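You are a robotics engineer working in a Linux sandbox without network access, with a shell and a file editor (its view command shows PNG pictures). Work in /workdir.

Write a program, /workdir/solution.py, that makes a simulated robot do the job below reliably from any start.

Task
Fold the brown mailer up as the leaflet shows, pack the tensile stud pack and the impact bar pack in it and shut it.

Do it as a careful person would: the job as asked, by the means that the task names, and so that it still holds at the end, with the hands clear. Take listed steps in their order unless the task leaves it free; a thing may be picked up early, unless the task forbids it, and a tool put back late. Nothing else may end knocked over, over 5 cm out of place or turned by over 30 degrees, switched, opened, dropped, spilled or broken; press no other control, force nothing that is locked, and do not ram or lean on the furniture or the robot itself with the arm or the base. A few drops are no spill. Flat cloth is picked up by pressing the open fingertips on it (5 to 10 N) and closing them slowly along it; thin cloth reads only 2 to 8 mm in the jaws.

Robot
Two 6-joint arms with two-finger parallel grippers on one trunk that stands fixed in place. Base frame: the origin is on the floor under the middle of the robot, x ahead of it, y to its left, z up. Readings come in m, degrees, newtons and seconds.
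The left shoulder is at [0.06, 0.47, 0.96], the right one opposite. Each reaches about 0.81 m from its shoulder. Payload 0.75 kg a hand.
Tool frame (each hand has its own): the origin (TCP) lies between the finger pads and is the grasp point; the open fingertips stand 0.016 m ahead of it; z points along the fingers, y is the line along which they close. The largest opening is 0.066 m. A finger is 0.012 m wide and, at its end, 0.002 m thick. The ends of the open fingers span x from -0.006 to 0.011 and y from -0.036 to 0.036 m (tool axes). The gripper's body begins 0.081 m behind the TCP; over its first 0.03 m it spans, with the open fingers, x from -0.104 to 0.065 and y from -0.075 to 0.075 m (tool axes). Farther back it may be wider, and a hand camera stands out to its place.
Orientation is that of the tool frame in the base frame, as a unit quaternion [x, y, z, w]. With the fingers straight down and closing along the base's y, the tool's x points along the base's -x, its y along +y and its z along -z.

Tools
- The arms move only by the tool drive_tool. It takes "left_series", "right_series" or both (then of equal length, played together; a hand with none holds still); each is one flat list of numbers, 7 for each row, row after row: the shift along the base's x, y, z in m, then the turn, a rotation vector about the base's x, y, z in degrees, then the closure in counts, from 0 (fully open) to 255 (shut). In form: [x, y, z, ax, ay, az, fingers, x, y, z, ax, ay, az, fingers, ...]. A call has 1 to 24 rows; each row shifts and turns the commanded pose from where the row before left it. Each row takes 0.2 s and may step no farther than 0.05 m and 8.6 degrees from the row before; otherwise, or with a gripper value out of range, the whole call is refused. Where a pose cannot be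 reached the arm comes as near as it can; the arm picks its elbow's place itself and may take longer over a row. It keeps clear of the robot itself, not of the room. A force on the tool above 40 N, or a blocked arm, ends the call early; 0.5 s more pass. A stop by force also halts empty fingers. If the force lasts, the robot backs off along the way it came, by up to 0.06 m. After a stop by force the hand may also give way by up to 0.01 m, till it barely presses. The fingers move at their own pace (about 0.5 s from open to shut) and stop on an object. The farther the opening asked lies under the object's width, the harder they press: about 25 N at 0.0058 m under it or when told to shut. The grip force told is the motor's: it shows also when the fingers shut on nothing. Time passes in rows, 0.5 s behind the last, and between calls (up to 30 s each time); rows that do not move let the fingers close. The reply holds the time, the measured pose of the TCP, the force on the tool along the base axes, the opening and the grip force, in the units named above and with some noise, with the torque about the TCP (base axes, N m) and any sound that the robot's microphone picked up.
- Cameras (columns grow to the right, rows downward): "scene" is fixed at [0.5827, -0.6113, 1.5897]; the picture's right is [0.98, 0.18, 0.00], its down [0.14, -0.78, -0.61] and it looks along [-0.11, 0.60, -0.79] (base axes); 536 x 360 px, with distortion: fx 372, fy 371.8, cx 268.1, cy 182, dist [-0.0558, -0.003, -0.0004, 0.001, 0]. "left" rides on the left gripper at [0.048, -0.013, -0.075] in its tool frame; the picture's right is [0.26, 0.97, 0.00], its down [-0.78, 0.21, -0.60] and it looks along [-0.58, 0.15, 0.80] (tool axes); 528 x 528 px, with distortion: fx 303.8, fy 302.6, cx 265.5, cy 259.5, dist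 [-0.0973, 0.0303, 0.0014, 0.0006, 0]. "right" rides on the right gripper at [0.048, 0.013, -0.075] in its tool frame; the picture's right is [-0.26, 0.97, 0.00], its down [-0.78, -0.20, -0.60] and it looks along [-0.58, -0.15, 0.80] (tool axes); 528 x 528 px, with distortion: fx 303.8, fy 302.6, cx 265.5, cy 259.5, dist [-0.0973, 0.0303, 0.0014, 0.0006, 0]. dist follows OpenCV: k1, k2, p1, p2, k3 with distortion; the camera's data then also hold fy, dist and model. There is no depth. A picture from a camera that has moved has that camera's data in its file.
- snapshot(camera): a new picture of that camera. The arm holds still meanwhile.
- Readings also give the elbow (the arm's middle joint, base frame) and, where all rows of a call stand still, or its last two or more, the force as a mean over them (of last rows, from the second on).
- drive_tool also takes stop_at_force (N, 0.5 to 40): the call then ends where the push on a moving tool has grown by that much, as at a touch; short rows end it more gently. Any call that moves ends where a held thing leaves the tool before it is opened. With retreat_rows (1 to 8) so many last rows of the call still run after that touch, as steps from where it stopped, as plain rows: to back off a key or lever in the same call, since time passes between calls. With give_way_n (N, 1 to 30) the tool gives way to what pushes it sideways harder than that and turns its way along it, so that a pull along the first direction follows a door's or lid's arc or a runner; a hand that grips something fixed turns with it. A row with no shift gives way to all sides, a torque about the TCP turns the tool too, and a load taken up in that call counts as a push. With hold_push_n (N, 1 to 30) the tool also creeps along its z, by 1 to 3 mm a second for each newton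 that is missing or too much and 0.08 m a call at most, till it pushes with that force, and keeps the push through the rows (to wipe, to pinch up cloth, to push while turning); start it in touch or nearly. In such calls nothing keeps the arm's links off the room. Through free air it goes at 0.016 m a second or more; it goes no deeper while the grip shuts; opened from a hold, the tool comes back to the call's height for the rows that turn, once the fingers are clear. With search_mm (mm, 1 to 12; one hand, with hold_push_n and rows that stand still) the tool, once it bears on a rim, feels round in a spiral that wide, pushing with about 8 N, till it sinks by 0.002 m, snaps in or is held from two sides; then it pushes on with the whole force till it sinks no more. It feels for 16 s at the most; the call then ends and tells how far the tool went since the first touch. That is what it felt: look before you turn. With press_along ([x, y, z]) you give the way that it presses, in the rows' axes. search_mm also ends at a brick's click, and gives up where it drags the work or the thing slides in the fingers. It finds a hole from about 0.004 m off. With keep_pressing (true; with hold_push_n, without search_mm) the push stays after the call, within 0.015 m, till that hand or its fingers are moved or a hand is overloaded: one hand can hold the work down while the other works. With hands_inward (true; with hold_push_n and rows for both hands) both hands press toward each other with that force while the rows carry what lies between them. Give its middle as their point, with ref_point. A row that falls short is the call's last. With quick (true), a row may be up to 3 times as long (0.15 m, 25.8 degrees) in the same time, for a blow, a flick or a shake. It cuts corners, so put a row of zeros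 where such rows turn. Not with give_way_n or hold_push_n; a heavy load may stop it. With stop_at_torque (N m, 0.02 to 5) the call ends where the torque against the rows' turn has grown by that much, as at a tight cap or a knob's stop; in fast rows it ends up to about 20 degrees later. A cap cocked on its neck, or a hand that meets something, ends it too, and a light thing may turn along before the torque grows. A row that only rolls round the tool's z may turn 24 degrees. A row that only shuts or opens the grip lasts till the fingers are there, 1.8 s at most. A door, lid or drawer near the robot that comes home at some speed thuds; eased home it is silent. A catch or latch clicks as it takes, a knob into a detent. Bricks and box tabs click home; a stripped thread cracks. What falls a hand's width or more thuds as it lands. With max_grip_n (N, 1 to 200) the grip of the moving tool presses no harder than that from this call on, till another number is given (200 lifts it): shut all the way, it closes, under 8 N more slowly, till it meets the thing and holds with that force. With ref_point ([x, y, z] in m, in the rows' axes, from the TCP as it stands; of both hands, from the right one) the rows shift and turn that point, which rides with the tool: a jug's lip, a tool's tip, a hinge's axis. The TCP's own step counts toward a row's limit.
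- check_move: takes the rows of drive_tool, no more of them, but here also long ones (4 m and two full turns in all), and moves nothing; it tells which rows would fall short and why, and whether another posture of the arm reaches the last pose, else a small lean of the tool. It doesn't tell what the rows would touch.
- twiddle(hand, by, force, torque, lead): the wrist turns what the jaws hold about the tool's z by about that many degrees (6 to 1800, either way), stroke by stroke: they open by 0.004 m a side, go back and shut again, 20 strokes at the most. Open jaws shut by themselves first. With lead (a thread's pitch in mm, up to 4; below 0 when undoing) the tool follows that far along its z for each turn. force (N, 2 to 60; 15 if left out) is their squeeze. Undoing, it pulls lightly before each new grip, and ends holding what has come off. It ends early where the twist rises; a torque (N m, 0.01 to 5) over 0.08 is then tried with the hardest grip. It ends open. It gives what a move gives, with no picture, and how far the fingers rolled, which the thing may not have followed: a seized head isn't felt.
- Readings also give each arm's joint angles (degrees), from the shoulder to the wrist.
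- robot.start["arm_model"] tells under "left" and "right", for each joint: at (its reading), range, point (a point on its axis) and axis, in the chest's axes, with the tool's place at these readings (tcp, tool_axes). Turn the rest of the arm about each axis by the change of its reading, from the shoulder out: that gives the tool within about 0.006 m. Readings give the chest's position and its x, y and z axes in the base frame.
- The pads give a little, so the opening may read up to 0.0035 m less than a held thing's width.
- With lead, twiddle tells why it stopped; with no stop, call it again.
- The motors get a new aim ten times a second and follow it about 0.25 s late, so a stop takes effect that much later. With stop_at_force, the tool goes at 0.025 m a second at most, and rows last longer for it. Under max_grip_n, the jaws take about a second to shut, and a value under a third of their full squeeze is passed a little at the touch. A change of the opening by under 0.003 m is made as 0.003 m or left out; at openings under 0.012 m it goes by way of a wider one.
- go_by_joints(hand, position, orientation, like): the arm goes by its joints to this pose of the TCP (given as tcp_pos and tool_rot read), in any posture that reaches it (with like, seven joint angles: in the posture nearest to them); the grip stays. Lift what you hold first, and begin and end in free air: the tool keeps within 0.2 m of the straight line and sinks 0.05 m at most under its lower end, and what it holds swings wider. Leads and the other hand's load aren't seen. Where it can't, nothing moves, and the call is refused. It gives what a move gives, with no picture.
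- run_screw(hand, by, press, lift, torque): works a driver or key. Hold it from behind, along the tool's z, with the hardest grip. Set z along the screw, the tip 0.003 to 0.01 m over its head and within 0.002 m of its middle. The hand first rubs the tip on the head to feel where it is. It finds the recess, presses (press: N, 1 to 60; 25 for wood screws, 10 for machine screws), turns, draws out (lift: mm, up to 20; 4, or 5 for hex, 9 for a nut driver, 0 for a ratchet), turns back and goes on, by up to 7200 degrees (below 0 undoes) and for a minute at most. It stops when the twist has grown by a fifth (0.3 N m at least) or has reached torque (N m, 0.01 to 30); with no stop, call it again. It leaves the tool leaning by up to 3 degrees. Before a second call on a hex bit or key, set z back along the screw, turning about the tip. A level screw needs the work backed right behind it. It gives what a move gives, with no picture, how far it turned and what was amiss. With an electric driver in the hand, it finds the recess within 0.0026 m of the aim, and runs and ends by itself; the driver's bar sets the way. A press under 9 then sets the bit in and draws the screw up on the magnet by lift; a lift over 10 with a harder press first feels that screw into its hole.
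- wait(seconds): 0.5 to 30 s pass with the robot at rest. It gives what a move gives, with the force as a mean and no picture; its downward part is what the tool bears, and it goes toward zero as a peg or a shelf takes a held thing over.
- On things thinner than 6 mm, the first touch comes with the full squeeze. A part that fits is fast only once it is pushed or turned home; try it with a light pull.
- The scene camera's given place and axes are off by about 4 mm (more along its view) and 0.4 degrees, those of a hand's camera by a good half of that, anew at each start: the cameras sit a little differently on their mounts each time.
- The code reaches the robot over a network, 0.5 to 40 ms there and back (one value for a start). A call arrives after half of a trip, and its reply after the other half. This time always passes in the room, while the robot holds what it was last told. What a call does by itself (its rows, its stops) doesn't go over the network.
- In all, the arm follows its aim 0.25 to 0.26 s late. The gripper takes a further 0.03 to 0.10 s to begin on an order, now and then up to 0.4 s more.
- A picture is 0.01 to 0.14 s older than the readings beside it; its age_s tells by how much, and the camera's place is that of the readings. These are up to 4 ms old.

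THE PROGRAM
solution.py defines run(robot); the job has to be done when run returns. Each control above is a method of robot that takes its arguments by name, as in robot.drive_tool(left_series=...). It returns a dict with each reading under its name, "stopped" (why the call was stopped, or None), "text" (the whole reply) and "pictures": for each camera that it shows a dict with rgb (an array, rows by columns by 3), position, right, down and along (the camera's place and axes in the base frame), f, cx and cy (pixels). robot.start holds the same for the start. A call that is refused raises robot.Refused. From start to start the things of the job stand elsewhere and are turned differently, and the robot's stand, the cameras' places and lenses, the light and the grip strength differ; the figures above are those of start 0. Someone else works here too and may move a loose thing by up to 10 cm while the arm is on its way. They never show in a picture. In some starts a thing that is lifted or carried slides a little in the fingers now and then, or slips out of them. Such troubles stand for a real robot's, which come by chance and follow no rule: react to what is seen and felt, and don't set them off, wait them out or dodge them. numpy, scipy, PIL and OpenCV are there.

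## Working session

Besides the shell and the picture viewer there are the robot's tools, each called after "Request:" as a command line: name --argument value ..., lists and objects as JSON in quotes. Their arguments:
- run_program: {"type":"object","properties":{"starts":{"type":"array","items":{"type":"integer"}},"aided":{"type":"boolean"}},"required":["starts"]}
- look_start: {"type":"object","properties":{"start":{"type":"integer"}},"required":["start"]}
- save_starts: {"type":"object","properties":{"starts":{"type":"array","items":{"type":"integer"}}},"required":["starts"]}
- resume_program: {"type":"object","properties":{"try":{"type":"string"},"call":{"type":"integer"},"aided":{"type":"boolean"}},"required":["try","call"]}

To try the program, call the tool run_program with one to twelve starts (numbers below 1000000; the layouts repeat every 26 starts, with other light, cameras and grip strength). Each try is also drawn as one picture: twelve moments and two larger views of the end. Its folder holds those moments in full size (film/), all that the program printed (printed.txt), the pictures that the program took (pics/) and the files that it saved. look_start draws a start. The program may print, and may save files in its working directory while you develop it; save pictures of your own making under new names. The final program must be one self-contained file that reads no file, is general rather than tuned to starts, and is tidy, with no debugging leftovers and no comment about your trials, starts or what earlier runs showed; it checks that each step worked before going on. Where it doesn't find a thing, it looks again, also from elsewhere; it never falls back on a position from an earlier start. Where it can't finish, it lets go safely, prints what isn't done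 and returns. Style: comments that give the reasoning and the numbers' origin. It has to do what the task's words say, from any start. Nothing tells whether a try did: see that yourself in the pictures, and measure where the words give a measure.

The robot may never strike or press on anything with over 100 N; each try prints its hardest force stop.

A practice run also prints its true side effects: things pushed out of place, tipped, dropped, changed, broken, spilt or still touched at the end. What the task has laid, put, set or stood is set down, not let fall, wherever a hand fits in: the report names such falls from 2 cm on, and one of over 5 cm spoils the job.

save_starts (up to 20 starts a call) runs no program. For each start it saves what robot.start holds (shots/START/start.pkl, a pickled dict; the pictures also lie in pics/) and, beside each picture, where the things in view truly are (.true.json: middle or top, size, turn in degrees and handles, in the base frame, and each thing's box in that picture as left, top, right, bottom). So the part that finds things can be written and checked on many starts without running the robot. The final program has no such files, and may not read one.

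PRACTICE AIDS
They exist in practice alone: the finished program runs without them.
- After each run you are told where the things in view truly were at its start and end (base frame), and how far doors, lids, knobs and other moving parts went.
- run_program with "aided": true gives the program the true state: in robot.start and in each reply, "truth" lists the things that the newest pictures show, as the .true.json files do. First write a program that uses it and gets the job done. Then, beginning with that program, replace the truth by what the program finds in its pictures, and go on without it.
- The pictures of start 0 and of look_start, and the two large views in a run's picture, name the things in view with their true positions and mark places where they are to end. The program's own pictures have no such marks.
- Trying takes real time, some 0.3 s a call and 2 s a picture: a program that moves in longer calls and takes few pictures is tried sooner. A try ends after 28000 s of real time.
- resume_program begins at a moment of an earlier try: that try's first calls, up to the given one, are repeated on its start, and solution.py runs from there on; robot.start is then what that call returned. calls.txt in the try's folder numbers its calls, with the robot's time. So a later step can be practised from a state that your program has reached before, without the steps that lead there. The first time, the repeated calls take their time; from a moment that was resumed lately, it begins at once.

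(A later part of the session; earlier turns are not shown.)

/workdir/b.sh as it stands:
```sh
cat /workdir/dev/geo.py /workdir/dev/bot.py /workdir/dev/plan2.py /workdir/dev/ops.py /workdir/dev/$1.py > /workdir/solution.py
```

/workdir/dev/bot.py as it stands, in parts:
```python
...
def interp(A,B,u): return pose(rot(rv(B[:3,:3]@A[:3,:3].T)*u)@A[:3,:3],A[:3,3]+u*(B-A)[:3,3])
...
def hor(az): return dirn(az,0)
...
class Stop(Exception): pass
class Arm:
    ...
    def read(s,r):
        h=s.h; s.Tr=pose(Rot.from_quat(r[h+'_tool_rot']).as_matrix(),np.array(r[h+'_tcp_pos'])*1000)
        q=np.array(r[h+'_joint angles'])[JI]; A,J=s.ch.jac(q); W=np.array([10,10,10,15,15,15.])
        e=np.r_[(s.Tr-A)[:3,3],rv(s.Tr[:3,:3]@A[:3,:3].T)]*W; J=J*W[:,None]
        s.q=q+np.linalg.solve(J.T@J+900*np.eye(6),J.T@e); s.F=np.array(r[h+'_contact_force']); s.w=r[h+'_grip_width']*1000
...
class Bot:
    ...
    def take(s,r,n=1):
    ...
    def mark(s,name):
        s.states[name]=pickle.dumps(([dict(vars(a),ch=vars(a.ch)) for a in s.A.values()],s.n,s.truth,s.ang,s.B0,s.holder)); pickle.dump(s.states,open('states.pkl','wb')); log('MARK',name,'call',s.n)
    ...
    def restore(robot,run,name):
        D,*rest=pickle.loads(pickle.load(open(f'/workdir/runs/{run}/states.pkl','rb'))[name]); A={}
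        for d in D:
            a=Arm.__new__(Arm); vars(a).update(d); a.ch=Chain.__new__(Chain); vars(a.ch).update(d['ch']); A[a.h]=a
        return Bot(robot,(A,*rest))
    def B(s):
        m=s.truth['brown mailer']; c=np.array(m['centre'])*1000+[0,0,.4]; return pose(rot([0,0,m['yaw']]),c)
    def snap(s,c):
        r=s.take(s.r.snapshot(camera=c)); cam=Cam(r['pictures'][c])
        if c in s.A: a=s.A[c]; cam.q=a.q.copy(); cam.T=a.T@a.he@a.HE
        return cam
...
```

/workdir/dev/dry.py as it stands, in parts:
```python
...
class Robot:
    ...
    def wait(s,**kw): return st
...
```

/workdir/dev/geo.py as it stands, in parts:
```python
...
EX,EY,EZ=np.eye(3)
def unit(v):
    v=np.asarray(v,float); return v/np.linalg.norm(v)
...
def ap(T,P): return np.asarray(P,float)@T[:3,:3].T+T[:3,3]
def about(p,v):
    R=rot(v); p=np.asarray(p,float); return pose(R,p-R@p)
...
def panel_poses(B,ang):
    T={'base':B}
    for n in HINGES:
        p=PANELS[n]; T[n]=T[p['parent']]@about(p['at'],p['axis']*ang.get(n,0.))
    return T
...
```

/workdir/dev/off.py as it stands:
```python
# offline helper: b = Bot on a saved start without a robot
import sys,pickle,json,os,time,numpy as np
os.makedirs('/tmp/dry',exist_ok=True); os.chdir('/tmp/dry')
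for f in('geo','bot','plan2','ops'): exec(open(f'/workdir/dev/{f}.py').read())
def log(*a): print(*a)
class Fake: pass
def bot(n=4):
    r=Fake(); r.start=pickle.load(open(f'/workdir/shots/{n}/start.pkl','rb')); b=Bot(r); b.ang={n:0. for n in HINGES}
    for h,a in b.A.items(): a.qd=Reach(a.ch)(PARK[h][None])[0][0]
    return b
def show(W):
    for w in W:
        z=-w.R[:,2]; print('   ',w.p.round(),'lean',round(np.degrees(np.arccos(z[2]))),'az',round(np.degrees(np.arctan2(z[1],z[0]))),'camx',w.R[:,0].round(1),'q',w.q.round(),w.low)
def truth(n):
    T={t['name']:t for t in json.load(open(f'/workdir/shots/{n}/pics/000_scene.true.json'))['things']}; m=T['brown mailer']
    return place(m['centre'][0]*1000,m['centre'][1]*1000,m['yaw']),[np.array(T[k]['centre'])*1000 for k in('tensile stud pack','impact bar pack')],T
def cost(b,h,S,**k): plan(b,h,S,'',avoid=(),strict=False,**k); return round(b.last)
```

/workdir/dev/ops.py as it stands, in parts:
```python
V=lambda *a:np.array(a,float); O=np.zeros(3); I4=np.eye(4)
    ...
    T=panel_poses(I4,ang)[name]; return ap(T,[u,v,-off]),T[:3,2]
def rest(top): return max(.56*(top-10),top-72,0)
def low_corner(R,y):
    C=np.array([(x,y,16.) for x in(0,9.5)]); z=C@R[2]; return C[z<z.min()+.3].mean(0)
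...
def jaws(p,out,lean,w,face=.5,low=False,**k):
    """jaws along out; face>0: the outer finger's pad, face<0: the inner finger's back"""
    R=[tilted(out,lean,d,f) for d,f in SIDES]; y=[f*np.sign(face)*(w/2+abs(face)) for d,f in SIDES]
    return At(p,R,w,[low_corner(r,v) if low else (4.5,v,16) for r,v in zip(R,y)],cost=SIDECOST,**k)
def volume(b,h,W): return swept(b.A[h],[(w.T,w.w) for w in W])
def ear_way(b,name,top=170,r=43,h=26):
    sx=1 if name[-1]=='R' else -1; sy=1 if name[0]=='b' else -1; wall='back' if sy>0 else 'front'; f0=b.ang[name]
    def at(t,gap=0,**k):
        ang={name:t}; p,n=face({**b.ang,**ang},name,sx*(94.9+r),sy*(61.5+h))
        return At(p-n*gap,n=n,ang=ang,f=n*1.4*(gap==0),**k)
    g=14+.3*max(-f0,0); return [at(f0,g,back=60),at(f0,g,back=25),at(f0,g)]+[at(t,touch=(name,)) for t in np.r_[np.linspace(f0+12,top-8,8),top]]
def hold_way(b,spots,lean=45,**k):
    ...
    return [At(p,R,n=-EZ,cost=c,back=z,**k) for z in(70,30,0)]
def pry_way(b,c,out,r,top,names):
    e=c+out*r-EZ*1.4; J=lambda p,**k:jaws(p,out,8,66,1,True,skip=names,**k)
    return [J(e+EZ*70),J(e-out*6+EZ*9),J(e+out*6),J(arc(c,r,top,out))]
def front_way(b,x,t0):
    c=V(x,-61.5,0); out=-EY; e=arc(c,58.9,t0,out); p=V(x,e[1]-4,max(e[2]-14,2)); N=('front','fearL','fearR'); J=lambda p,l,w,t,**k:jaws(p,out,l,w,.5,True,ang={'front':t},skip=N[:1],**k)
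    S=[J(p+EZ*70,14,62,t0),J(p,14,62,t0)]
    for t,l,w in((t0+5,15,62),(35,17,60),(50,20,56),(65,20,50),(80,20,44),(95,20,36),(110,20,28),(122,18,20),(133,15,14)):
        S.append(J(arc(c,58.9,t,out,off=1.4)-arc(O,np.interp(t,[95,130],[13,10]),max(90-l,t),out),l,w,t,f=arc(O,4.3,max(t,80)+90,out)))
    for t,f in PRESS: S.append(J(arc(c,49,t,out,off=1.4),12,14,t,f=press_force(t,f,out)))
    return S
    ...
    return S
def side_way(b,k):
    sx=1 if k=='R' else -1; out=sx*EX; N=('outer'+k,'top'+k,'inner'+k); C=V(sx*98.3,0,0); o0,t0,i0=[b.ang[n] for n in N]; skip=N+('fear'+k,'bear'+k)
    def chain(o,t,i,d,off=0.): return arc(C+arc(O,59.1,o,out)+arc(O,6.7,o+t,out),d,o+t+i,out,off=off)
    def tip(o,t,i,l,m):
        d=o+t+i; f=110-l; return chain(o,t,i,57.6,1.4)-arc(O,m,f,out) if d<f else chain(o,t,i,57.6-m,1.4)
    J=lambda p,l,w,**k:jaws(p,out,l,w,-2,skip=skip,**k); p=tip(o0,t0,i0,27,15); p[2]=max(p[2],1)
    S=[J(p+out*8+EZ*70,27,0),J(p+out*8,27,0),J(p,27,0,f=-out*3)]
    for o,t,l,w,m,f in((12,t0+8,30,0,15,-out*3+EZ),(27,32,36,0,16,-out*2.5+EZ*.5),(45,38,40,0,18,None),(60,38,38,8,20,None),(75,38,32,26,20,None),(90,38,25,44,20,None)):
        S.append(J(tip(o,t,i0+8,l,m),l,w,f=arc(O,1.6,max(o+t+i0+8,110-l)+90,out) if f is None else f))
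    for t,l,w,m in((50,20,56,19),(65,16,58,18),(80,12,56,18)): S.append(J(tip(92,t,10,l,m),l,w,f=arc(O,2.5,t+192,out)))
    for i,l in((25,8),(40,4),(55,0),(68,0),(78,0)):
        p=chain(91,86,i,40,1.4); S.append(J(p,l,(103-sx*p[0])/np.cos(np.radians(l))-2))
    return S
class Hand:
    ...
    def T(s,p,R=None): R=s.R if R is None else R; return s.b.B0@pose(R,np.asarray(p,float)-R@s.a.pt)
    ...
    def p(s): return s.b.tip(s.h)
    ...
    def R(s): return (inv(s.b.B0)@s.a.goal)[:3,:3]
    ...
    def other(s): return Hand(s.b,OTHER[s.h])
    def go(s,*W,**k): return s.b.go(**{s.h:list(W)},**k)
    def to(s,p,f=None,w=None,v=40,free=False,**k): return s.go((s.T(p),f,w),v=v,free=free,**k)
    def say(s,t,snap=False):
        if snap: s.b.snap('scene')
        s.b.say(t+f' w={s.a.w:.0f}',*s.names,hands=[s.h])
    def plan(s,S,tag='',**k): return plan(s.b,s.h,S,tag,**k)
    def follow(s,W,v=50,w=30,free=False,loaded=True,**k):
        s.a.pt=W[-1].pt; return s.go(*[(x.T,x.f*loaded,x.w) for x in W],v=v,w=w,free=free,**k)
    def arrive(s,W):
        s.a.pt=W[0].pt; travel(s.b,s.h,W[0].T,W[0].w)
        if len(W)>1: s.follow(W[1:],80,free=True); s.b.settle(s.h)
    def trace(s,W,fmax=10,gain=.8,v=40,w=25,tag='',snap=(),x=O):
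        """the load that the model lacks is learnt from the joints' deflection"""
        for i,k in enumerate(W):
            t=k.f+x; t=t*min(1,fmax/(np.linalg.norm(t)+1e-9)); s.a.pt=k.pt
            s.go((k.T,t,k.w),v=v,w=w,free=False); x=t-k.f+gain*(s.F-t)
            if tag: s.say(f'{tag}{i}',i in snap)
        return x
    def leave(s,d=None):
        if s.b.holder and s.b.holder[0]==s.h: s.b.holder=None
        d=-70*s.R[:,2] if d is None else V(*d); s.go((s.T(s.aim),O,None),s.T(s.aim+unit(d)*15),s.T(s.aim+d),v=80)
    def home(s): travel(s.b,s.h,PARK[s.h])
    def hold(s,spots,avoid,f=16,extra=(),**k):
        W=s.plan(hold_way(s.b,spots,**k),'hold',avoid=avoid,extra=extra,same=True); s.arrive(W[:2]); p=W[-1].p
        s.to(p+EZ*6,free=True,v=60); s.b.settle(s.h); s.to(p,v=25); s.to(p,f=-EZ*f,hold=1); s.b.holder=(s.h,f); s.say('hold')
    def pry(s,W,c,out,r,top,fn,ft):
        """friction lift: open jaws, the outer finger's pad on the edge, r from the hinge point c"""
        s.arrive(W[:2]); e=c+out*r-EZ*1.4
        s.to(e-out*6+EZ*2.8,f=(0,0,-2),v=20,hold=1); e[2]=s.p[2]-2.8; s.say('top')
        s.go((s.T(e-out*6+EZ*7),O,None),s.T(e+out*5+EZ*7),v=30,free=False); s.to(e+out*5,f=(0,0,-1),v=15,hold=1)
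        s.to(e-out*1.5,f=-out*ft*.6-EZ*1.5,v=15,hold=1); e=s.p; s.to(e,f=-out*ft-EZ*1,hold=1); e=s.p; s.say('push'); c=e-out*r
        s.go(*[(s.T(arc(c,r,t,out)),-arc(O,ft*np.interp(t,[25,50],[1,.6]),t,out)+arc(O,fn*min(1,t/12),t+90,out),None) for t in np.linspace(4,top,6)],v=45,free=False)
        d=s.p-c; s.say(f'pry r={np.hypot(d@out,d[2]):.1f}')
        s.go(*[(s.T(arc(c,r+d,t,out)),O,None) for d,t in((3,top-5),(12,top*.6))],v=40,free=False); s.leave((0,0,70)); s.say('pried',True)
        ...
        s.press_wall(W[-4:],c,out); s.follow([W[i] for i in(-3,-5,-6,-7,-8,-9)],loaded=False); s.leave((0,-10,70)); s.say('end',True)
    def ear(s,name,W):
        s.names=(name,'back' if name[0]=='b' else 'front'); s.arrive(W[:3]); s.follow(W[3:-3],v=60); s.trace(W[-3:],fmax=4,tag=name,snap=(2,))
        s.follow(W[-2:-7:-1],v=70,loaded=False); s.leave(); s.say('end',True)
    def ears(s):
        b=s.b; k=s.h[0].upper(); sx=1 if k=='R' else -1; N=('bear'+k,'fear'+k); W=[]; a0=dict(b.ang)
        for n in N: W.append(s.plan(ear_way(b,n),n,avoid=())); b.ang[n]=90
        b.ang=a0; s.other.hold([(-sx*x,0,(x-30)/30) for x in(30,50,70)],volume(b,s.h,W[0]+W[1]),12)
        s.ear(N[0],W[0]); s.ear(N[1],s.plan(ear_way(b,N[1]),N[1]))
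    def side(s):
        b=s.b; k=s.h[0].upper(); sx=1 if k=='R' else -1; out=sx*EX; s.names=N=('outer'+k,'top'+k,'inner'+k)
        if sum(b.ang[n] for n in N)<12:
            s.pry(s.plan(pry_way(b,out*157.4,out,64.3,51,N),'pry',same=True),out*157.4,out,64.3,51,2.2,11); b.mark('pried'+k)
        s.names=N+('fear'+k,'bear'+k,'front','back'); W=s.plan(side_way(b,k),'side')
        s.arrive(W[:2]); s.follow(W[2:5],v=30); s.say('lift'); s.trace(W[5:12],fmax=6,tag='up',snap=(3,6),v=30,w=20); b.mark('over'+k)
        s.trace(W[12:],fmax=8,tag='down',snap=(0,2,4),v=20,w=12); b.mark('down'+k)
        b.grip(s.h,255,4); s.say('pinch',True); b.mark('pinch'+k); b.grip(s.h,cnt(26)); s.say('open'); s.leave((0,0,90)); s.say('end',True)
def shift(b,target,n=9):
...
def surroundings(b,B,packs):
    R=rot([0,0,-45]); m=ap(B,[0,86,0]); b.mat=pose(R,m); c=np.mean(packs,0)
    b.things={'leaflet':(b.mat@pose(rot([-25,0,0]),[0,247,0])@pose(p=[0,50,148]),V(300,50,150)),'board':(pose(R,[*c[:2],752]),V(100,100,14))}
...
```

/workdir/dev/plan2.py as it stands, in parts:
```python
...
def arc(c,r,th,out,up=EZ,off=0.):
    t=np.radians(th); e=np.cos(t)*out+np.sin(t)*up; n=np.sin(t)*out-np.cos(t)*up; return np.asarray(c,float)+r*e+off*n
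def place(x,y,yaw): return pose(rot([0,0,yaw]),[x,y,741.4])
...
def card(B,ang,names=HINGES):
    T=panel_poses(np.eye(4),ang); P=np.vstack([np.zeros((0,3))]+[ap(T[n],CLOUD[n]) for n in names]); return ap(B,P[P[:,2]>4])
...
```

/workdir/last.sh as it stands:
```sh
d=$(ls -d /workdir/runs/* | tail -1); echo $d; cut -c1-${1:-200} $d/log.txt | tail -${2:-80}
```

Request:
resume_program --try "018_start4" --call 23 --aided true

```text
start 4: the program ran to its end; ended at 174 s after 83 calls; force stops 0; side effects: none; picture: runs/045_start4/film.png
truly, at the start (base frame, m): brown mailer middle [0.371, 0.027, 0.741], turned -53.0 degrees; tensile stud pack middle [0.647, -0.148, 0.756], turned -17.0 degrees; brown mailer inside top [0.375, 0.029, 0.743], turned -53.0 degrees; impact bar pack middle [0.62, -0.24, 0.756], turned -17.0 degrees; brown mailer left outer wall middle [0.294, 0.129, 0.741], turned to 0.0 degrees (shut 90.0, open 0.0); brown mailer left wall top middle [0.274, 0.155, 0.741], turned to 0.0 degrees (shut 90.0, open 0.0); brown mailer left front ear middle [0.226, 0.07, 0.741], turned to -0.0 degrees (shut 90.0, open 0.0); brown mailer left inner wall middle [0.255, 0.181, 0.741], turned to 0.0 degrees (shut 90.0, open 0.0); brown mailer left back ear middle [0.369, 0.179, 0.741], turned to 0.0 degrees (shut 90.0, open 0.0); brown mailer front wall middle [0.299, -0.028, 0.741], turned to 0.0 degrees (shut 90.0, open 0.0); brown mailer back wall middle [0.444, 0.082, 0.741], turned to -0.0 degrees (shut 90.0, open 0.0); brown mailer left lid wing middle [0.451, 0.223, 0.741], turned to 0.0 degrees (shut 90.0, open 0.0); brown mailer lid middle [0.515, 0.136, 0.741], turned to -0.0 degrees (shut 90.0, open 0.0); brown mailer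 right outer wall middle [0.449, -0.075, 0.741], turned to 0.0 degrees (shut 90.0, open 0.0); brown mailer right front ear middle [0.374, -0.125, 0.741], turned to -0.0 degrees (shut 90.0, open 0.0); brown mailer right back ear middle [0.517, -0.016, 0.741], turned to 0.0 degrees (shut 90.0, open 0.0)
truly, at the end (base frame, m): brown mailer middle [0.382, 0.052, 0.742], turned -73.0 degrees; tensile stud pack middle [0.647, -0.148, 0.756], turned -17.0 degrees; brown mailer inside top [0.386, 0.053, 0.743], turned -73.0 degrees; impact bar pack middle [0.62, -0.24, 0.756], turned -17.0 degrees; brown mailer front wall middle [0.318, 0.032, 0.77], turned to 79.9 degrees (shut 90.0, open 0.0); brown mailer right front ear middle [0.354, -0.084, 0.769], turned to -0.5 degrees (shut 90.0, open 0.0); brown mailer right outer wall middle [0.419, -0.07, 0.742], turned to -0.0 degrees (shut 90.0, open 0.0); brown mailer right wall top middle [0.429, -0.102, 0.742], turned to 0.1 degrees (shut 90.0, open 0.0); brown mailer left front ear middle [0.282, 0.149, 0.769], turned to -0.5 degrees (shut 90.0, open 0.0); brown mailer right inner wall middle [0.438, -0.133, 0.742], turned to -0.0 degrees (shut 90.0, open 0.0); brown mailer back wall middle [0.469, 0.079, 0.742], turned to -0.0 degrees (shut 90.0, open 0.0); brown mailer right back ear middle [0.503, -0.039, 0.742], turned to 0.2 degrees (shut 90.0, open 0.0); brown mailer left outer wall middle [0.345, 0.174, 0.742], turned to -0.0 degrees (shut 90.0, open 0.0); brown mailer left wall top middle [0.335, 0.206, 0.742], turned to 0.1 degrees (shut 90.0, open 0.0); brown mailer left back ear middle [0.432, 0.195, 0.742], turned to 0.2 degrees (shut 90.0, open 0.0); brown mailer left inner wall middle [0.326, 0.237, 0.742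], turned to -0.0 degrees (shut 90.0, open 0.0)
truly, parts that move: brown mailer left outer wall turns from 90 (shut) to 0 (open) degrees: 0 at the start, 0 to 0 on the way, -0 at the end; brown mailer left wall top turns from 90 (shut) to 0 (open) degrees: 0 at the start, 0 to 0.1 on the way, 0.1 at the end; brown mailer left front ear turns from 90 (shut) to 0 (open) degrees: -0 at the start, -12.6 to -0 on the way, -0.5 at the end; brown mailer left inner wall turns from 90 (shut) to 0 (open) degrees: 0 at the start, 0 to 0 on the way, -0 at the end; brown mailer left back ear turns from 90 (shut) to 0 (open) degrees: 0 at the start, 0 to 0.2 on the way, 0.2 at the end; brown mailer front wall turns from 90 (shut) to 0 (open) degrees: 0 at the start, 0 to 143.2 on the way, 79.9 at the end; brown mailer back wall turns from 90 (shut) to 0 (open) degrees: -0 at the start, -0 to 0.4 on the way, -0 at the end; brown mailer left lid wing turns from 90 (shut) to 0 (open) degrees: 0 at the start, 0 to 0.9 on the way, 0.9 at the end
```

```bash
cd /workdir && sh last.sh 190
```

```text
/workdir/runs/045_start4
plan back left 18 {'body': 7}
plan hold right 1 {}
29 hold w=0 r tip [ -30.8 -103.7    3.9] err [-0.8  1.3  1. ] P [ -0.7   1.5 -14.5] box [1. 1. 1.] -53.0 0
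32 push w=0 l tip [-110.6  224.7    0.6] err [0.9 1.3 2. ] P [ 1.7 -6.  -6.6] box [1. 1. 1.] -53.0 0 back=-0.0 lid=0.0 bearL=0.0
33 lift w=0 l tip [-104.8  178.5   66.5] err [  6.5 -21.7  -3.1] P [-0.2  0.8  3.6] box [-0.  1.  1.] -53.0 0 back=-0.0 lid=0.1 bearL=0.2
34 up w=0 l tip [-109.8   71.1  147.6] err [ 1.6 -4.6  0.9] P [-1.5 -0.1  1.1] box [-0.  1.  1.] -53.0 0 back=-0.0 lid=0.1 bearL=0.2
36 fold0 w=0 l tip [-39.9  33.4  46.8] err [  0.1 -16.8  -0.9] P [ 0.   0.1 -0.2] box [-0.  1.  1.] -53.0 0 back=-0.0 lid=0.1 bearL=0.2
37 fold1 w=0 l tip [-41.8  36.7  41. ] err [-1.8 -1.5 -2.2] P [-1.1  0.1  0.9] box [-0.  1.  1.] -53.0 0 back=-0.0 lid=0.1 bearL=0.2
39 fold2 w=0 l tip [-41.9  30.2  35.6] err [-1.9  1.1 -1.2] P [-0.7  0.3 -0.1] box [-0.  1.  1.] -53.0 0 back=-0.0 lid=0.1 bearL=0.2
42 press read 15 w=0 l tip [-45.   16.5  22.8] err [-5.  -7.3 -8.4] P [-0.1  0.8  2.1] box [-1.  1.  1.] -53.0 0 back=-0.0 lid=0.1 bearL=0.2
43 press read 3 w=0 l tip [-47.8  13.4  13.7] err [ -7.8  -6.3 -12. ] P [0.3 0.1 0.2] box [-1.  1.  1.] -53.0 0 back=-0.0 lid=0.1 bearL=0.2
44 press read 4 w=0 l tip [-50.9   9.8   4. ] err [-10.9  -7.5 -17.2] P [ 1.1  0.1 -2.8] box [-1.  1.  1.] -53.0 0 back=-0.0 lid=0.1 bearL=0.2
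45 press read 10 w=0 l tip [-51.1   9.7   2.3] err [-11.1  -6.2 -15.7] P [ 0.9 -0.3 -6.6] box [-1.  1. -0.] -53.0 0 back=-0.0 lid=0.1 bearL=0.2
46 pressed w=0 l tip [-51.1   9.7   2.3] err [-11.1  -6.2 -15.7] P [ 0.9 -0.3 -6.6] box [-1.  1. -0.] -53.0 0 back=-0.0 lid=0.1 bearL=0.2
49 end w=0 l tip [-40.3 147.3  83.4] err [-0.3  0.8 -1. ] P [ 1.6  0.3 -0.7] box [-1.  1.  1.] -53.0 0 back=-0.0 lid=0.1 bearL=0.2
MARK back call 49
plan shift left 0 {}
plan shift right 0 {}
62 shift l tip [-138.4   63.2    2.1] err [-2.4 -4.   0.3] P [-0.2  4.9 -9. ] r tip [ 94.2 -48.3   2.1] err [2.1 0.7 0.2] P [ -3.6   0.6 -10.9] box [-20.   3.   1.] -73.0 0
shifted [ 4.23 -4.81] 6.999999999999993
MARK moved call 64
plan pry right 2 {}
plan front right 6 {'plate': 10}
plan hold left 5 {}
71 hold w=0 l tip [39.  29.3  3.8] err [ 1.  -0.7 -0.5] P [ -0.9   0.8 -13. ] box [ 0.  0. -1.] -73.0 0
75 top w=66 r tip [  38.2 -113.7    1.3] err [ 0.2  0.7 -0.1] P [ 0.3 -0.5 -1.2] box [ 0.  0. -1.] -73.0 0 front=-0.0 fearR=0.0
79 push w=66 r tip [  37.4 -121.6   -1.2] err [-0.3  0.7 -0.1] P [ 1.  14.4  5. ] box [-1.  1. -1.] -73.0 0 front=0.0 fearR=0.0
80 pry r=58.8 w=66 r tip [  36.9 -105.8   38.9] err [-0.5 -6.  -5.7] P [2.3 8.5 8.1] box [-0.  2. -1.] -73.0 0 front=42.9 fearR=0.0
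83 pried w=66 r tip [  35.1 -124.7  105.7] err [-2.3 -1.   0.8] P [ 1.2 -0.3  0.5] box [-0.  2. -1.] -73.0 0 front=16.5 fearR=0.0
MARK pried call 83
plan front right 8 {'plate': 8}
87 sweep0 w=63 r tip [  39.5 -111.3    8.1] err [1.5 2.2 0.4] P [0.7 2.6 2.3] box [-0.  2. -1.] -73.0 0 front=23.0 fearR=0.0
88 sweep1 w=60 r tip [  39.5 -105.1   18.9] err [ 1.5  1.6 -1.3] P [0.4 2.2 2.9] box [-0.  2. -0.] -73.0 0 front=35.4 fearR=0.0
89 sweep2 w=58 r tip [ 38.  -95.   31.7] err [-0.   1.  -0.3] P [1.  1.6 2.3] box [-0.  2. -0.] -73.0 0 front=49.7 fearR=0.0
90 sweep3 w=51 r tip [ 38.3 -85.2  38.8] err [ 0.3 -2.  -1.7] P [ 0.6  2.7 -0.3] box [-0.  2. -0.] -73.0 0 front=61.9 fearR=0.0
91 sweep4 w=45 r tip [ 38.4 -74.3  42.7] err [ 0.4 -3.5 -2.3] P [1.2 2.8 0.4] box [-0.  2. -0.] -73.0 0 front=75.0 fearR=0.0
92 sweep5 w=36 r tip [ 38.7 -61.5  44.3] err [ 0.7 -2.6 -1.5] P [ 0.7  4.1 -4.9] box [-0.  2. -1.] -73.0 0 front=92.5 fearR=0.0
93 sweep6 w=29 r tip [ 39.1 -48.2  42.6] err [ 1.1 -1.5 -2.2] P [ 1.9  2.6 -4.2] box [-0.  2. -1.] -73.0 0 front=109.3 fearR=0.0
94 sweep7 w=20 r tip [ 39.6 -38.1  38.4] err [ 1.6 -1.  -3.2] P [ 2.5  1.3 -3.5] box [-0.  2. -1.] -73.0 0 front=123.4 fearR=0.0
96 sweep8 w=14 r tip [ 39.7 -30.8  33.6] err [ 1.7 -1.6 -3.1] P [ 2.4  1.3 -7.2] box [-0.  2. -1.] -73.0 0 front=133.9 fearR=-0.0
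99 press read 14 w=14 r tip [ 40.9 -18.4  33.7] err [2.9 5.3 2.5] P [ 0.6 -0.9 -5.9] box [ 0. 21. -1.] -73.0 0 front=126.9 fearR=-0.1
100 press read 16 w=16 r tip [ 41.  -12.6  29.3] err [3.  7.2 3.5] P [ -0.4   0.4 -10.8] box [ 0. 21. -1.] -73.0 0 front=136.5 fearR=-1.6
101 press read 20 w=16 r tip [ 41.  -10.3  27.2] err [3. 7. 6.] P [ -0.3   0.8 -16.7] box [ 0. 21. -1.] -73.0 0 front=140.4 fearR=-6.5
102 press read 25 w=16 r tip [41.  -9.1 25.8] err [3.  6.8 7.7] P [ -1.9   2.8 -23.4] box [ 0. 21. -1.] -73.0 0 front=143.1 fearR=-12.4
103 pressed w=16 r tip [41.  -9.1 25.8] err [3.  6.8 7.7] P [ -1.9   2.8 -23.4] box [ 0. 21. -1.] -73.0 0 front=143.2 fearR=-12.6
106 end w=44 r tip [ 38.  -80.2 115.4] err [0.  0.6 0.5] P [ 0.7 -1.   1.6] box [-1. 22. -0.] -73.0 0 front=79.9 fearR=-0.5
MARK front call 106
{'outerL': -0.0, 'topL': 0.1, 'fearL': -0.5, 'innerL': -0.0, 'bearL': 0.2, 'front': 79.9, 'back': -0.0, 'wingL': 0.9, 'lid': 0.0, 'outerR': -0.0, 'fearR': -0.5, 'bearR': 0.2, 'innerR': -0.0,
```

```bash
cd /workdir && cat > dev/e31.py <<'E'
def main(robot):
    b=Bot.restore(robot,'045_start4','pried'); L,s=Hand(b,'left'),Hand(b,'right'); s.names=('front','fearR')
    W=s.plan(front_way(b,38,b.ang['front']),'front',avoid=()); s.arrive(W[:2]); s.follow(W[2:7]); 
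    for wait in(0,0,0,10,30,90,0):
        s.follow(W[7:11],hold=2); s.say('top',True)
        for k in range(0,wait,30): b.take(robot.wait(seconds=min(30,wait)))
        s.follow(W[9:2:-1],loaded=False,hold=2); s.say(f'rest after {wait}',True); s.follow(W[4:7])
    s.follow(W[6:2:-1],loaded=False); b.take(robot.wait(seconds=30)); s.say('later',True)
E
sh b.sh e31
```

```text
(no output)
```

Request:
resume_program --try "045_start4" --call 83 --aided true

```text
start 4: the program ran to its end; ended at 363 s after 46 calls; force stops 0; side effects: sp mailer is still touched; picture: runs/046_start4/film.png
truly, at the start (base frame, m): brown mailer middle [0.371, 0.027, 0.741], turned -53.0 degrees; tensile stud pack middle [0.647, -0.148, 0.756], turned -17.0 degrees; brown mailer inside top [0.375, 0.029, 0.743], turned -53.0 degrees; impact bar pack middle [0.62, -0.24, 0.756], turned -17.0 degrees; brown mailer left outer wall middle [0.294, 0.129, 0.741], turned to 0.0 degrees (shut 90.0, open 0.0); brown mailer left wall top middle [0.274, 0.155, 0.741], turned to 0.0 degrees (shut 90.0, open 0.0); brown mailer left front ear middle [0.226, 0.07, 0.741], turned to -0.0 degrees (shut 90.0, open 0.0); brown mailer left inner wall middle [0.255, 0.181, 0.741], turned to 0.0 degrees (shut 90.0, open 0.0); brown mailer left back ear middle [0.369, 0.179, 0.741], turned to 0.0 degrees (shut 90.0, open 0.0); brown mailer front wall middle [0.299, -0.028, 0.741], turned to 0.0 degrees (shut 90.0, open 0.0); brown mailer back wall middle [0.444, 0.082, 0.741], turned to -0.0 degrees (shut 90.0, open 0.0); brown mailer left lid wing middle [0.451, 0.223, 0.741], turned to 0.0 degrees (shut 90.0, open 0.0); brown mailer lid middle [0.515, 0.136, 0.741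], turned to -0.0 degrees (shut 90.0, open 0.0); brown mailer right outer wall middle [0.449, -0.075, 0.741], turned to 0.0 degrees (shut 90.0, open 0.0); brown mailer right front ear middle [0.374, -0.125, 0.741], turned to -0.0 degrees (shut 90.0, open 0.0); brown mailer right back ear middle [0.517, -0.016, 0.741], turned to 0.0 degrees (shut 90.0, open 0.0)
truly, at the end (base frame, m): brown mailer middle [0.364, 0.046, 0.741], turned -73.0 degrees; tensile stud pack middle [0.647, -0.148, 0.756], turned -17.0 degrees; brown mailer inside top [0.368, 0.048, 0.743], turned -73.0 degrees; impact bar pack middle [0.62, -0.24, 0.756], turned -17.0 degrees; brown mailer front wall middle [0.302, 0.028, 0.771], turned to 82.8 degrees (shut 90.0, open 0.0); brown mailer back wall middle [0.451, 0.072, 0.741], turned to 0.0 degrees (shut 90.0, open 0.0); brown mailer right front ear middle [0.336, -0.089, 0.769], turned to -1.1 degrees (shut 90.0, open 0.0); brown mailer right outer wall middle [0.401, -0.076, 0.741], turned to 0.0 degrees (shut 90.0, open 0.0); brown mailer right back ear middle [0.485, -0.045, 0.742], turned to 0.2 degrees (shut 90.0, open 0.0); brown mailer right wall top middle [0.41, -0.108, 0.742], turned to 0.1 degrees (shut 90.0, open 0.0); brown mailer lid middle [0.537, 0.098, 0.742], turned to 0.0 degrees (shut 90.0, open 0.0); brown mailer left outer wall middle [0.328, 0.169, 0.741], turned to -0.0 degrees (shut 90.0, open 0.0); brown mailer left back ear middle [0.415, 0.189, 0.742], turned to 0.2 degrees (shut 90.0, open 0.0); brown mailer right lid wing middle [0.569, -0.006, 0.742], turned to -0.0 degrees (shut 90.0, open 0.0); brown mailer right inner wall middle [0.419, -0.139, 0.742], turned to -0.0 degrees (shut 90.0, open 0.0); brown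 mailer left wall top middle [0.318, 0.201, 0.742], turned to 0.1 degrees (shut 90.0, open 0.0)
truly, parts that move: brown mailer left outer wall turns from 90 (shut) to 0 (open) degrees: 0 at the start, 0 to 0.1 on the way, -0 at the end; brown mailer left wall top turns from 90 (shut) to 0 (open) degrees: 0 at the start, 0 to 0.1 on the way, 0.1 at the end; brown mailer left front ear turns from 90 (shut) to 0 (open) degrees: -0 at the start, -8.7 to -0 on the way, -1.1 at the end; brown mailer left inner wall turns from 90 (shut) to 0 (open) degrees: 0 at the start, 0 to 0 on the way, 0 at the end; brown mailer left back ear turns from 90 (shut) to 0 (open) degrees: 0 at the start, 0 to 0.2 on the way, 0.2 at the end; brown mailer front wall turns from 90 (shut) to 0 (open) degrees: 0 at the start, 0 to 138.9 on the way, 82.8 at the end; brown mailer back wall turns from 90 (shut) to 0 (open) degrees: -0 at the start, -0 to -0 on the way, 0 at the end; brown mailer left lid wing turns from 90 (shut) to 0 (open) degrees: 0 at the start, 0 to 0.9 on the way, 0.9 at the end
```

```bash
cd /workdir && sh last.sh 190 | sed 's/w=.*box/box/'
```

```text
/workdir/runs/046_start4
plan front right 8 {'plate': 8}
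88 top box [-0.  2. -1.] -73.0 0 front=133.1 fearR=0.0
90 rest after 0 box [-0.  2. -1.] -73.0 0 front=67.8 fearR=0.0
93 top box [-0.  2. -1.] -73.0 0 front=135.3 fearR=-1.8
95 rest after 0 box [-0.  2. -1.] -73.0 0 front=72.2 fearR=-1.3
98 top box [-0.  2. -1.] -73.0 0 front=136.1 fearR=-3.2
100 rest after 0 box [-0.  2. -1.] -73.0 0 front=75.0 fearR=-1.1
103 top box [-0.  2. -1.] -73.0 0 front=135.7 fearR=-2.5
106 rest after 10 box [-0.  2. -1.] -73.0 0 front=80.8 fearR=-1.1
109 top box [-0.  2. -1.] -73.0 0 front=136.8 fearR=-4.2
112 rest after 30 box [-0.  3. -1.] -73.0 0 front=82.3 fearR=-0.9
115 top box [-0.  3. -1.] -73.0 0 front=136.9 fearR=-4.4
120 rest after 90 box [-1.  3. -1.] -73.0 0 front=82.8 fearR=-0.8
123 top box [-1.  3. -1.] -73.0 0 front=136.3 fearR=-3.5
125 rest after 0 box [-1.  3. -1.] -73.0 0 front=82.8 fearR=-1.1
129 later box [-0.  3. -1.] -73.0 0 front=82.8 fearR=-1.1
```

```bash
cd /workdir
python3 - <<'E'
s=open('dev/ops.py').read()
def cut(a,z,new):
    global s
    i=s.index(a); j=s.index(z,i); s=s[:i]+new+s[j:]
cut('def rest(top)','def low_corner','')
cut('def pry_way','def side_way','''class Edge:
    """a free edge of the flat blank: its point e, outward direction, the hinge that it turns about, the lift's angle and forces"""
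    def __init__(s,e,out,c,axis,top,fn,ft,names): s.e=V(*e,-1.4); s.out=out; s.c=V(*c,-1.4); s.axis=axis; s.top=top; s.fn=fn; s.ft=ft; s.names=names
    def X(s,t,shift=O): return about(s.c+shift,s.axis*t)
LID=('back','lid','tuck','wingL','wingR')
def back_edge(): return Edge((-112,224.8),hor(109.6),(0,61.5),EX,45,1.6,8,LID)
def front_edge(x): return Edge((x,-120.4),-EY,(0,-61.5),-EX,51,3.4,15,('front',))
def side_edge(k):
    sx=1 if k=='R' else -1; return Edge((sx*221.7,0),sx*EX,(sx*157.4,0),-sx*EY,51,2.2,11,('outer'+k,'top'+k,'inner'+k))
def pry_way(E):
    J=lambda p,**k:jaws(p,E.out,8,66,1,True,skip=E.names,**k)
    return [J(E.e+EZ*70),J(E.e-E.out*6+EZ*9),J(E.e+E.out*6),J(ap(E.X(E.top),E.e))]
OVER=((139,6),(144,9))
def press_force(t,f,out,down): return unit(arc(O,1-down,t+90,out)-down*EZ)*f
def front_way(b,x,t0):
    c=V(x,-61.5,0); out=-EY; e=arc(c,58.9,t0,out); p=V(x,e[1]-4,max(e[2]-14,2)); J=lambda p,l,w,t,**k:jaws(p,out,l,w,.5,True,ang={'front':t},skip=('front',),**k)
    S=[J(p+EZ*70,14,62,t0),J(p,14,62,t0)]
    for t,l,w in((t0+5,15,62),(35,17,60),(50,20,56),(65,20,50),(80,20,44),(95,20,36),(110,20,28),(122,18,20),(133,15,14)):
        S.append(J(arc(c,58.9,t,out,off=1.4)-arc(O,np.interp(t,[95,130],[13,10]),max(90-l,t),out),l,w,t,f=arc(O,4.3,max(t,80)+90,out)))
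    return S+[J(arc(c,49,t,out,off=1.4),14,14,t,f=press_force(t,f,out,.3)) for t,f in OVER]
def back_way(b,ang):
    E=back_edge(); x=-35; c=V(x,61.5,0); e=ap(panel_poses(I4,ang)['wingL'],E.e); t0=np.degrees(np.arctan2(e[2],e[1]-61.5))
    J=lambda p,l,t,o=E.out,**k:jaws(p,o,l,0,-2,True,ang={'back':t},touch=LID,**k); p=e-EZ*min(14,e[2]-2)
    S=[J(p+E.out*8+EZ*70,24,ang['back']),J(p+E.out*8,24,ang['back'])]
    for t in(t0+4,32,45,58,72,85):
        X=E.X(t); l=np.interp(t,[30,60,85],[24,26,35]); o=unit(E.out+(EY-E.out)*np.interp(t,[45,85],[0,1]))
        S.append(J(ap(X,E.e-E.out*2)-arc(O,14,max(110-l,t),EY),l,t,o,f=X[:3,:3]@(-E.out*np.interp(t,[30,55],[3,0])+EZ*1.4)))
    S+=[J(arc(c-EX*30,100,90,EY,off=1.4),45,90,EY)]+[J(arc(c,49,t,EY,off=1.4),l,t,EY,f=arc(O,4.5,t+90,EY)) for t,l in((92,45),(105,42),(120,35),(132,28))]
    return S+[J(arc(c,49,t,EY,off=1.4),22,t,EY,f=press_force(t,f+1,EY,.85)) for t,f in OVER]
''')
cut('    def pry(s,','    def ear(s,','''    def dwell(s,t=20): s.b.take(s.b.r.wait(seconds=t))
    def pry(s,W,E):
        """friction lift: open jaws, the outer finger's pad on the edge"""
        s.arrive(W[:2]); e=E.e.copy(); out=E.out
        s.to(e-out*6+EZ*2.8,f=(0,0,-2),v=20,hold=1); e[2]=s.p[2]-2.8; s.say('top')
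        s.go((s.T(e-out*6+EZ*7),O,None),s.T(e+out*5+EZ*7),v=30,free=False); s.to(e+out*5,f=(0,0,-1),v=15,hold=1)
        s.to(e-out*1.5,f=-out*E.ft*.6-EZ*1.5,v=15,hold=1); e=s.p; s.to(e,f=-out*E.ft-EZ*1,hold=1); e=s.p; s.say('push'); X=lambda t:E.X(t,e-E.e)
        s.go(*[(s.T(ap(X(t),e)),X(t)[:3,:3]@(-out*E.ft*np.interp(t,[25,50],[1,.6])+EZ*E.fn*min(1,t/12)),None) for t in np.linspace(E.top/13,E.top,6)],v=45,free=False); s.say('pry')
        s.go(*[(s.T(ap(X(t),e+out*d)),O,None) for d,t in((3,E.top-5),(12,E.top*.6))],v=40,free=False); s.leave((0,0,70)); s.say('pried',True)
    def back(s):
        b=s.b; s.names=('back','lid','bearL'); E=back_edge(); P=s.plan(pry_way(E),'pry',avoid=(),same=True); W=s.plan(back_way(b,dict(back=13,lid=4)),'back',avoid=())
        s.other.hold([(-20+dx,y,abs(dx)/30+(y+105)/40) for dx in(0,30,60,95) for y in(-105,-80,-45,-15)],volume(b,s.h,P+W[:-2]),16,extra=[card(b.B0,{'back':t},LID[1:]) for t in(95,108)],lean=54)
        s.pry(P,E); W=s.plan(back_way(b,b.ang),'back',avoid=())
        s.arrive(W[:2]); s.follow(W[2:5],v=50); s.say('lift'); s.follow(W[5:8],v=80); s.say('up'); s.follow(W[8:10],v=70); s.trace(W[10:-2],fmax=12,tag='fold'); s.follow(W[-2:-1],v=25,hold=1); s.say('139',True)
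        s.other.leave(); s.other.home(); s.follow(W[-1:],v=25,hold=1); s.say('144'); s.dwell(); s.say('held',True)
        s.follow(W[-3:-7:-1],loaded=False); s.leave(s.R[:,2]*-50+[0,30,0]); s.say('end',True)
    def front(s,x=38):
        b=s.b; s.names=('front','fearR'); E=front_edge(x)
        P=s.plan(pry_way(E),'pry',avoid=(),same=True); W=s.plan(front_way(b,x,18),'front',avoid=())
        s.other.hold([(x+dx,y,abs(dx)/15) for dx in(0,-15,-30,-50) for y in(24,32)],volume(b,s.h,P+W),20,extra=[card(b.B0,{**b.ang,'front':t},('front',)) for t in(125,146)])
        s.pry(P,E); b.mark('pried')
        W=s.plan(front_way(b,x,b.ang['front']),'front'); s.arrive(W[:2]); s.follow(W[2:8]); s.trace(W[8:-2],fmax=12,tag='sweep'); s.follow(W[-2:],v=25,hold=1); s.say('144'); s.dwell(); s.say('held',True)
        s.follow(W[-3:-9:-1],loaded=False); s.leave((0,-10,70)); s.say('end',True)
''')
s=s.replace("def ear_way(b,name,top=170,","def ear_way(b,name,top=152,").replace("np.linspace(f0+12,top-8,8)","np.linspace(f0+12,top-6,8)")
s=s.replace("tag=name,snap=(2,))\n","tag=name); s.dwell(); s.say('held',True)\n")
s=s.replace("s.pry(s.plan(pry_way(b,out*157.4,out,64.3,51,N),'pry',same=True),out*157.4,out,64.3,51,2.2,11)","E=side_edge(k); s.pry(s.plan(pry_way(E),'pry',same=True),E)")
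open('dev/ops.py','w').write(s)
E
cat > dev/e30.py <<'E'
def main(robot):
    b=Bot.restore(robot,'018_start4','cal'); b.B0=b.B(); L,R=Hand(b,'left'),Hand(b,'right')
    surroundings(b,b.B0,[np.array(b.truth[k]['centre'])*1000 for k in('tensile stud pack','impact bar pack')])
    L.back(); b.mark('back'); L.home(); assert b.ang['back']>70
    shift(b,place(365,50,-84)); b.mark('moved'); R.front(); b.mark('front'); L.leave(); R.home(); b.snap('scene'); b.B0=b.B()
    R.ears(); b.mark('earsR'); L.leave(); R.home(); b.snap('scene'); b.B0=b.B(); L.ears(); b.mark('ears'); log(b.ang)
E
sh b.sh e30
```

```text
(no output)
```

Request:
resume_program --try "018_start4" --call 23 --aided true

```text
start 4: the program crashed; ended at 124 s after 39 calls; force stops 0; side effects: none; picture: runs/047_start4/film.png
truly, at the start (base frame, m): brown mailer middle [0.371, 0.027, 0.741], turned -53.0 degrees; tensile stud pack middle [0.647, -0.148, 0.756], turned -17.0 degrees; brown mailer inside top [0.375, 0.029, 0.743], turned -53.0 degrees; impact bar pack middle [0.62, -0.24, 0.756], turned -17.0 degrees; brown mailer left outer wall middle [0.294, 0.129, 0.741], turned to 0.0 degrees (shut 90.0, open 0.0); brown mailer left wall top middle [0.274, 0.155, 0.741], turned to 0.0 degrees (shut 90.0, open 0.0); brown mailer left front ear middle [0.226, 0.07, 0.741], turned to -0.0 degrees (shut 90.0, open 0.0); brown mailer left inner wall middle [0.255, 0.181, 0.741], turned to 0.0 degrees (shut 90.0, open 0.0); brown mailer left back ear middle [0.369, 0.179, 0.741], turned to 0.0 degrees (shut 90.0, open 0.0); brown mailer front wall middle [0.299, -0.028, 0.741], turned to 0.0 degrees (shut 90.0, open 0.0); brown mailer back wall middle [0.444, 0.082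, 0.741], turned to -0.0 degrees (shut 90.0, open 0.0); brown mailer left lid wing middle [0.451, 0.223, 0.741], turned to 0.0 degrees (shut 90.0, open 0.0); brown mailer lid middle [0.515, 0.136, 0.741], turned to -0.0 degrees (shut 90.0, open 0.0); brown mailer right outer wall middle [0.449, -0.075, 0.741], turned to 0.0 degrees (shut 90.0, open 0.0); brown mailer right front ear middle [0.374, -0.125, 0.741], turned to -0.0 degrees (shut 90.0, open 0.0); brown mailer right back ear middle [0.517, -0.016, 0.741], turned to 0.0 degrees (shut 90.0, open 0.0)
truly, at the end (base frame, m): brown mailer middle [0.37, 0.027, 0.742], turned -52.0 degrees; tensile stud pack middle [0.647, -0.148, 0.756], turned -17.0 degrees; brown mailer inside top [0.373, 0.029, 0.743], turned -52.0 degrees; impact bar pack middle [0.62, -0.24, 0.756], turned -17.0 degrees; brown mailer left lid wing middle [0.44, 0.218, 0.775], turned to 1.0 degrees (shut 90.0, open 0.0); brown mailer left back ear middle [0.367, 0.178, 0.742], turned to -0.1 degrees (shut 90.0, open 0.0); brown mailer left inner wall middle [0.252, 0.18, 0.742], turned to -0.0 degrees (shut 90.0, open 0.0); brown mailer left wall top middle [0.272, 0.154, 0.742], turned to -0.0 degrees (shut 90.0, open 0.0); brown mailer tuck flap middle [0.563, 0.175, 0.819], turned to -0.0 degrees (shut 90.0, open 0.0); brown mailer left outer wall middle [0.292, 0.128, 0.742], turned to 0.1 degrees (shut 90.0, open 0.0); brown mailer right front ear middle [0.374, -0.125, 0.742], turned to 0.0 degrees (shut 90.0, open 0.0); brown mailer lid middle [0.506, 0.131, 0.774], turned to 33.0 degrees (shut 90.0, open 0.0); brown mailer right inner wall middle [0.488, -0.126, 0.742], turned to -0.0 degrees (shut 90.0, open 0.0); brown mailer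 back wall middle [0.442, 0.082, 0.742], turned to -1.0 degrees (shut 90.0, open 0.0); brown mailer right wall top middle [0.468, -0.101, 0.742], turned to -0.0 degrees (shut 90.0, open 0.0); brown mailer left front ear middle [0.225, 0.069, 0.742], turned to 0.0 degrees (shut 90.0, open 0.0)
truly, parts that move: brown mailer left outer wall turns from 90 (shut) to 0 (open) degrees: 0 at the start, 0 to 0.1 on the way, 0.1 at the end; brown mailer left wall top turns from 90 (shut) to 0 (open) degrees: 0 at the start, 0 to 0 on the way, -0 at the end; brown mailer left front ear turns from 90 (shut) to 0 (open) degrees: -0 at the start, -0 to -0 on the way, 0 at the end; brown mailer left inner wall turns from 90 (shut) to 0 (open) degrees: 0 at the start, 0 to 0 on the way, -0 at the end; brown mailer left back ear turns from 90 (shut) to 0 (open) degrees: 0 at the start, -0.1 to 0 on the way, -0.1 at the end; brown mailer front wall turns from 90 (shut) to 0 (open) degrees: 0 at the start, 0 to 3.8 on the way, 0.3 at the end; brown mailer back wall turns from 90 (shut) to 0 (open) degrees: -0 at the start, -1.4 to 12.6 on the way, -1 at the end; brown mailer left lid wing turns from 90 (shut) to 0 (open) degrees: 0 at the start, 0 to 7.6 on the way, 1 at the end
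Traceback (most recent call last):
  File "solution.py", line 581, in run
    try: main(robot)
         ~~~~^^^^^^^
  File "solution.py", line 586, in main
    L.back(); b.mark('back'); L.home(); assert b.ang['back']>70
                                               ^^^^^^^^^^^^^^^^
AssertionError
```

```bash
cd /workdir && sh last.sh 190 100 | sed 's/tip.*err/err/'
```

```text
/workdir/runs/047_start4
plan pry left 0 {}
plan back left 17 {'body': 8}
plan hold right 0 {}
30 hold w=0 r err [0.4 0.3 0.5] P [  0.   -0.5 -16.2] box [0. 0. 1.] -53.0 0
33 top w=66 l err [-0.6 -0.3  1.4] P [-0.9 -0.4 -1.4] box [0. 0. 1.] -53.0 0 back=-0.0 lid=-0.0 bearL=0.0
37 push w=66 l err [ 0.1 -0.1 -0. ] P [ 2.9 -7.7 -0.9] box [0. 0. 1.] -53.0 0 back=0.0 lid=-0.0 bearL=0.0
38 pry w=66 l err [  5.  -19.4  -3. ] P [ 0.4  0.2 -0.3] box [0. 0. 1.] -52.0 0 back=-1.4 lid=7.3 bearL=-0.1
41 pried w=66 l err [-0.1  0.5  1.1] P [-0.8 -0.5 -0.1] box [0. 0. 1.] -52.0 0 back=-1.4 lid=7.3 bearL=-0.1
plan back left 15 {'things': 5}
46 lift w=0 l err [0.3 4.7 2.1] P [ 0.9 -3.7 -5.1] box [0. 0. 5.] -52.0 4 back=12.6 lid=34.6 bearL=-0.0
47 up w=0 l err [ 2.2 -4.6  2.1] P [ 0.1  0.2 -0.7] box [0. 0. 1.] -52.0 0 back=-1.0 lid=33.0 bearL=-0.1
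49 fold0 w=0 l err [  0.1 -17.8  -0.4] P [ 1.2  0.6 -0. ] box [0. 0. 1.] -52.0 0 back=-1.0 lid=33.0 bearL=-0.1
50 fold1 w=0 l err [ 0.4 -1.7 -1. ] P [-1.1  0.5  0.8] box [0. 0. 1.] -52.0 0 back=-1.0 lid=33.0 bearL=-0.1
51 fold2 w=0 l err [-0.7  2.9 -1.2] P [-0.4  0.3 -0.5] box [0. 0. 1.] -52.0 0 back=-1.0 lid=33.0 bearL=-0.1
53 139 w=0 l err [-5.4 -2.7 -9.5] P [-0.   0.5  0.2] box [0. 0. 1.] -52.0 0 back=-1.0 lid=33.0 bearL=-0.1
56 144 w=0 l err [ -8.   -2.8 -11.5] P [-0.8  0.6  1.3] box [-1. -1.  1.] -52.0 0 back=-1.0 lid=33.0 bearL=-0.1
58 held w=0 l err [ -9.1  -4.1 -13.8] P [-0.5  1.   2.8] box [-1. -1.  1.] -52.0 0 back=-1.0 lid=33.0 bearL=-0.1
61 end w=0 l err [-0.9  1.2  1.2] P [ 0.7 -0.4 -1.1] box [-1. -1.  1.] -52.0 0 back=-1.0 lid=33.0 bearL=-0.1
MARK back call 61
```

```bash
cd /workdir && python3 - <<'E'
s=open('dev/ops.py').read()
s=s.replace("EX,45,1.6,8,LID)","EX,45,1.4,3.5,LID)")
s=s.replace("[(-20+dx,y,abs(dx)/30+(y+105)/40) for dx in(0,30,60,95) for y in(-105,-80,-45,-15)],volume(b,s.h,P+W[:-2]),16","[(-20+dx,y,abs(dx)/30+(y+40)/20) for dx in(0,30,60,95) for y in(-40,-20)],volume(b,s.h,P+W[:-4]),20")
s=s.replace("-E.out*np.interp(t,[30,55],[3,0])+EZ*1.4","-E.out*np.interp(t,[25,50],[1.5,0])+EZ*1.4")
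open('dev/ops.py','w').write(s)
E
sed -i "s/assert b.ang\['back'\]>70/need(b.ang['back']>70)/" dev/e30.py; cat >> dev/ops.py <<'E'
def need(c):
    if not c: raise Stop()
E
sh b.sh e30
```

```text
(no output)
```

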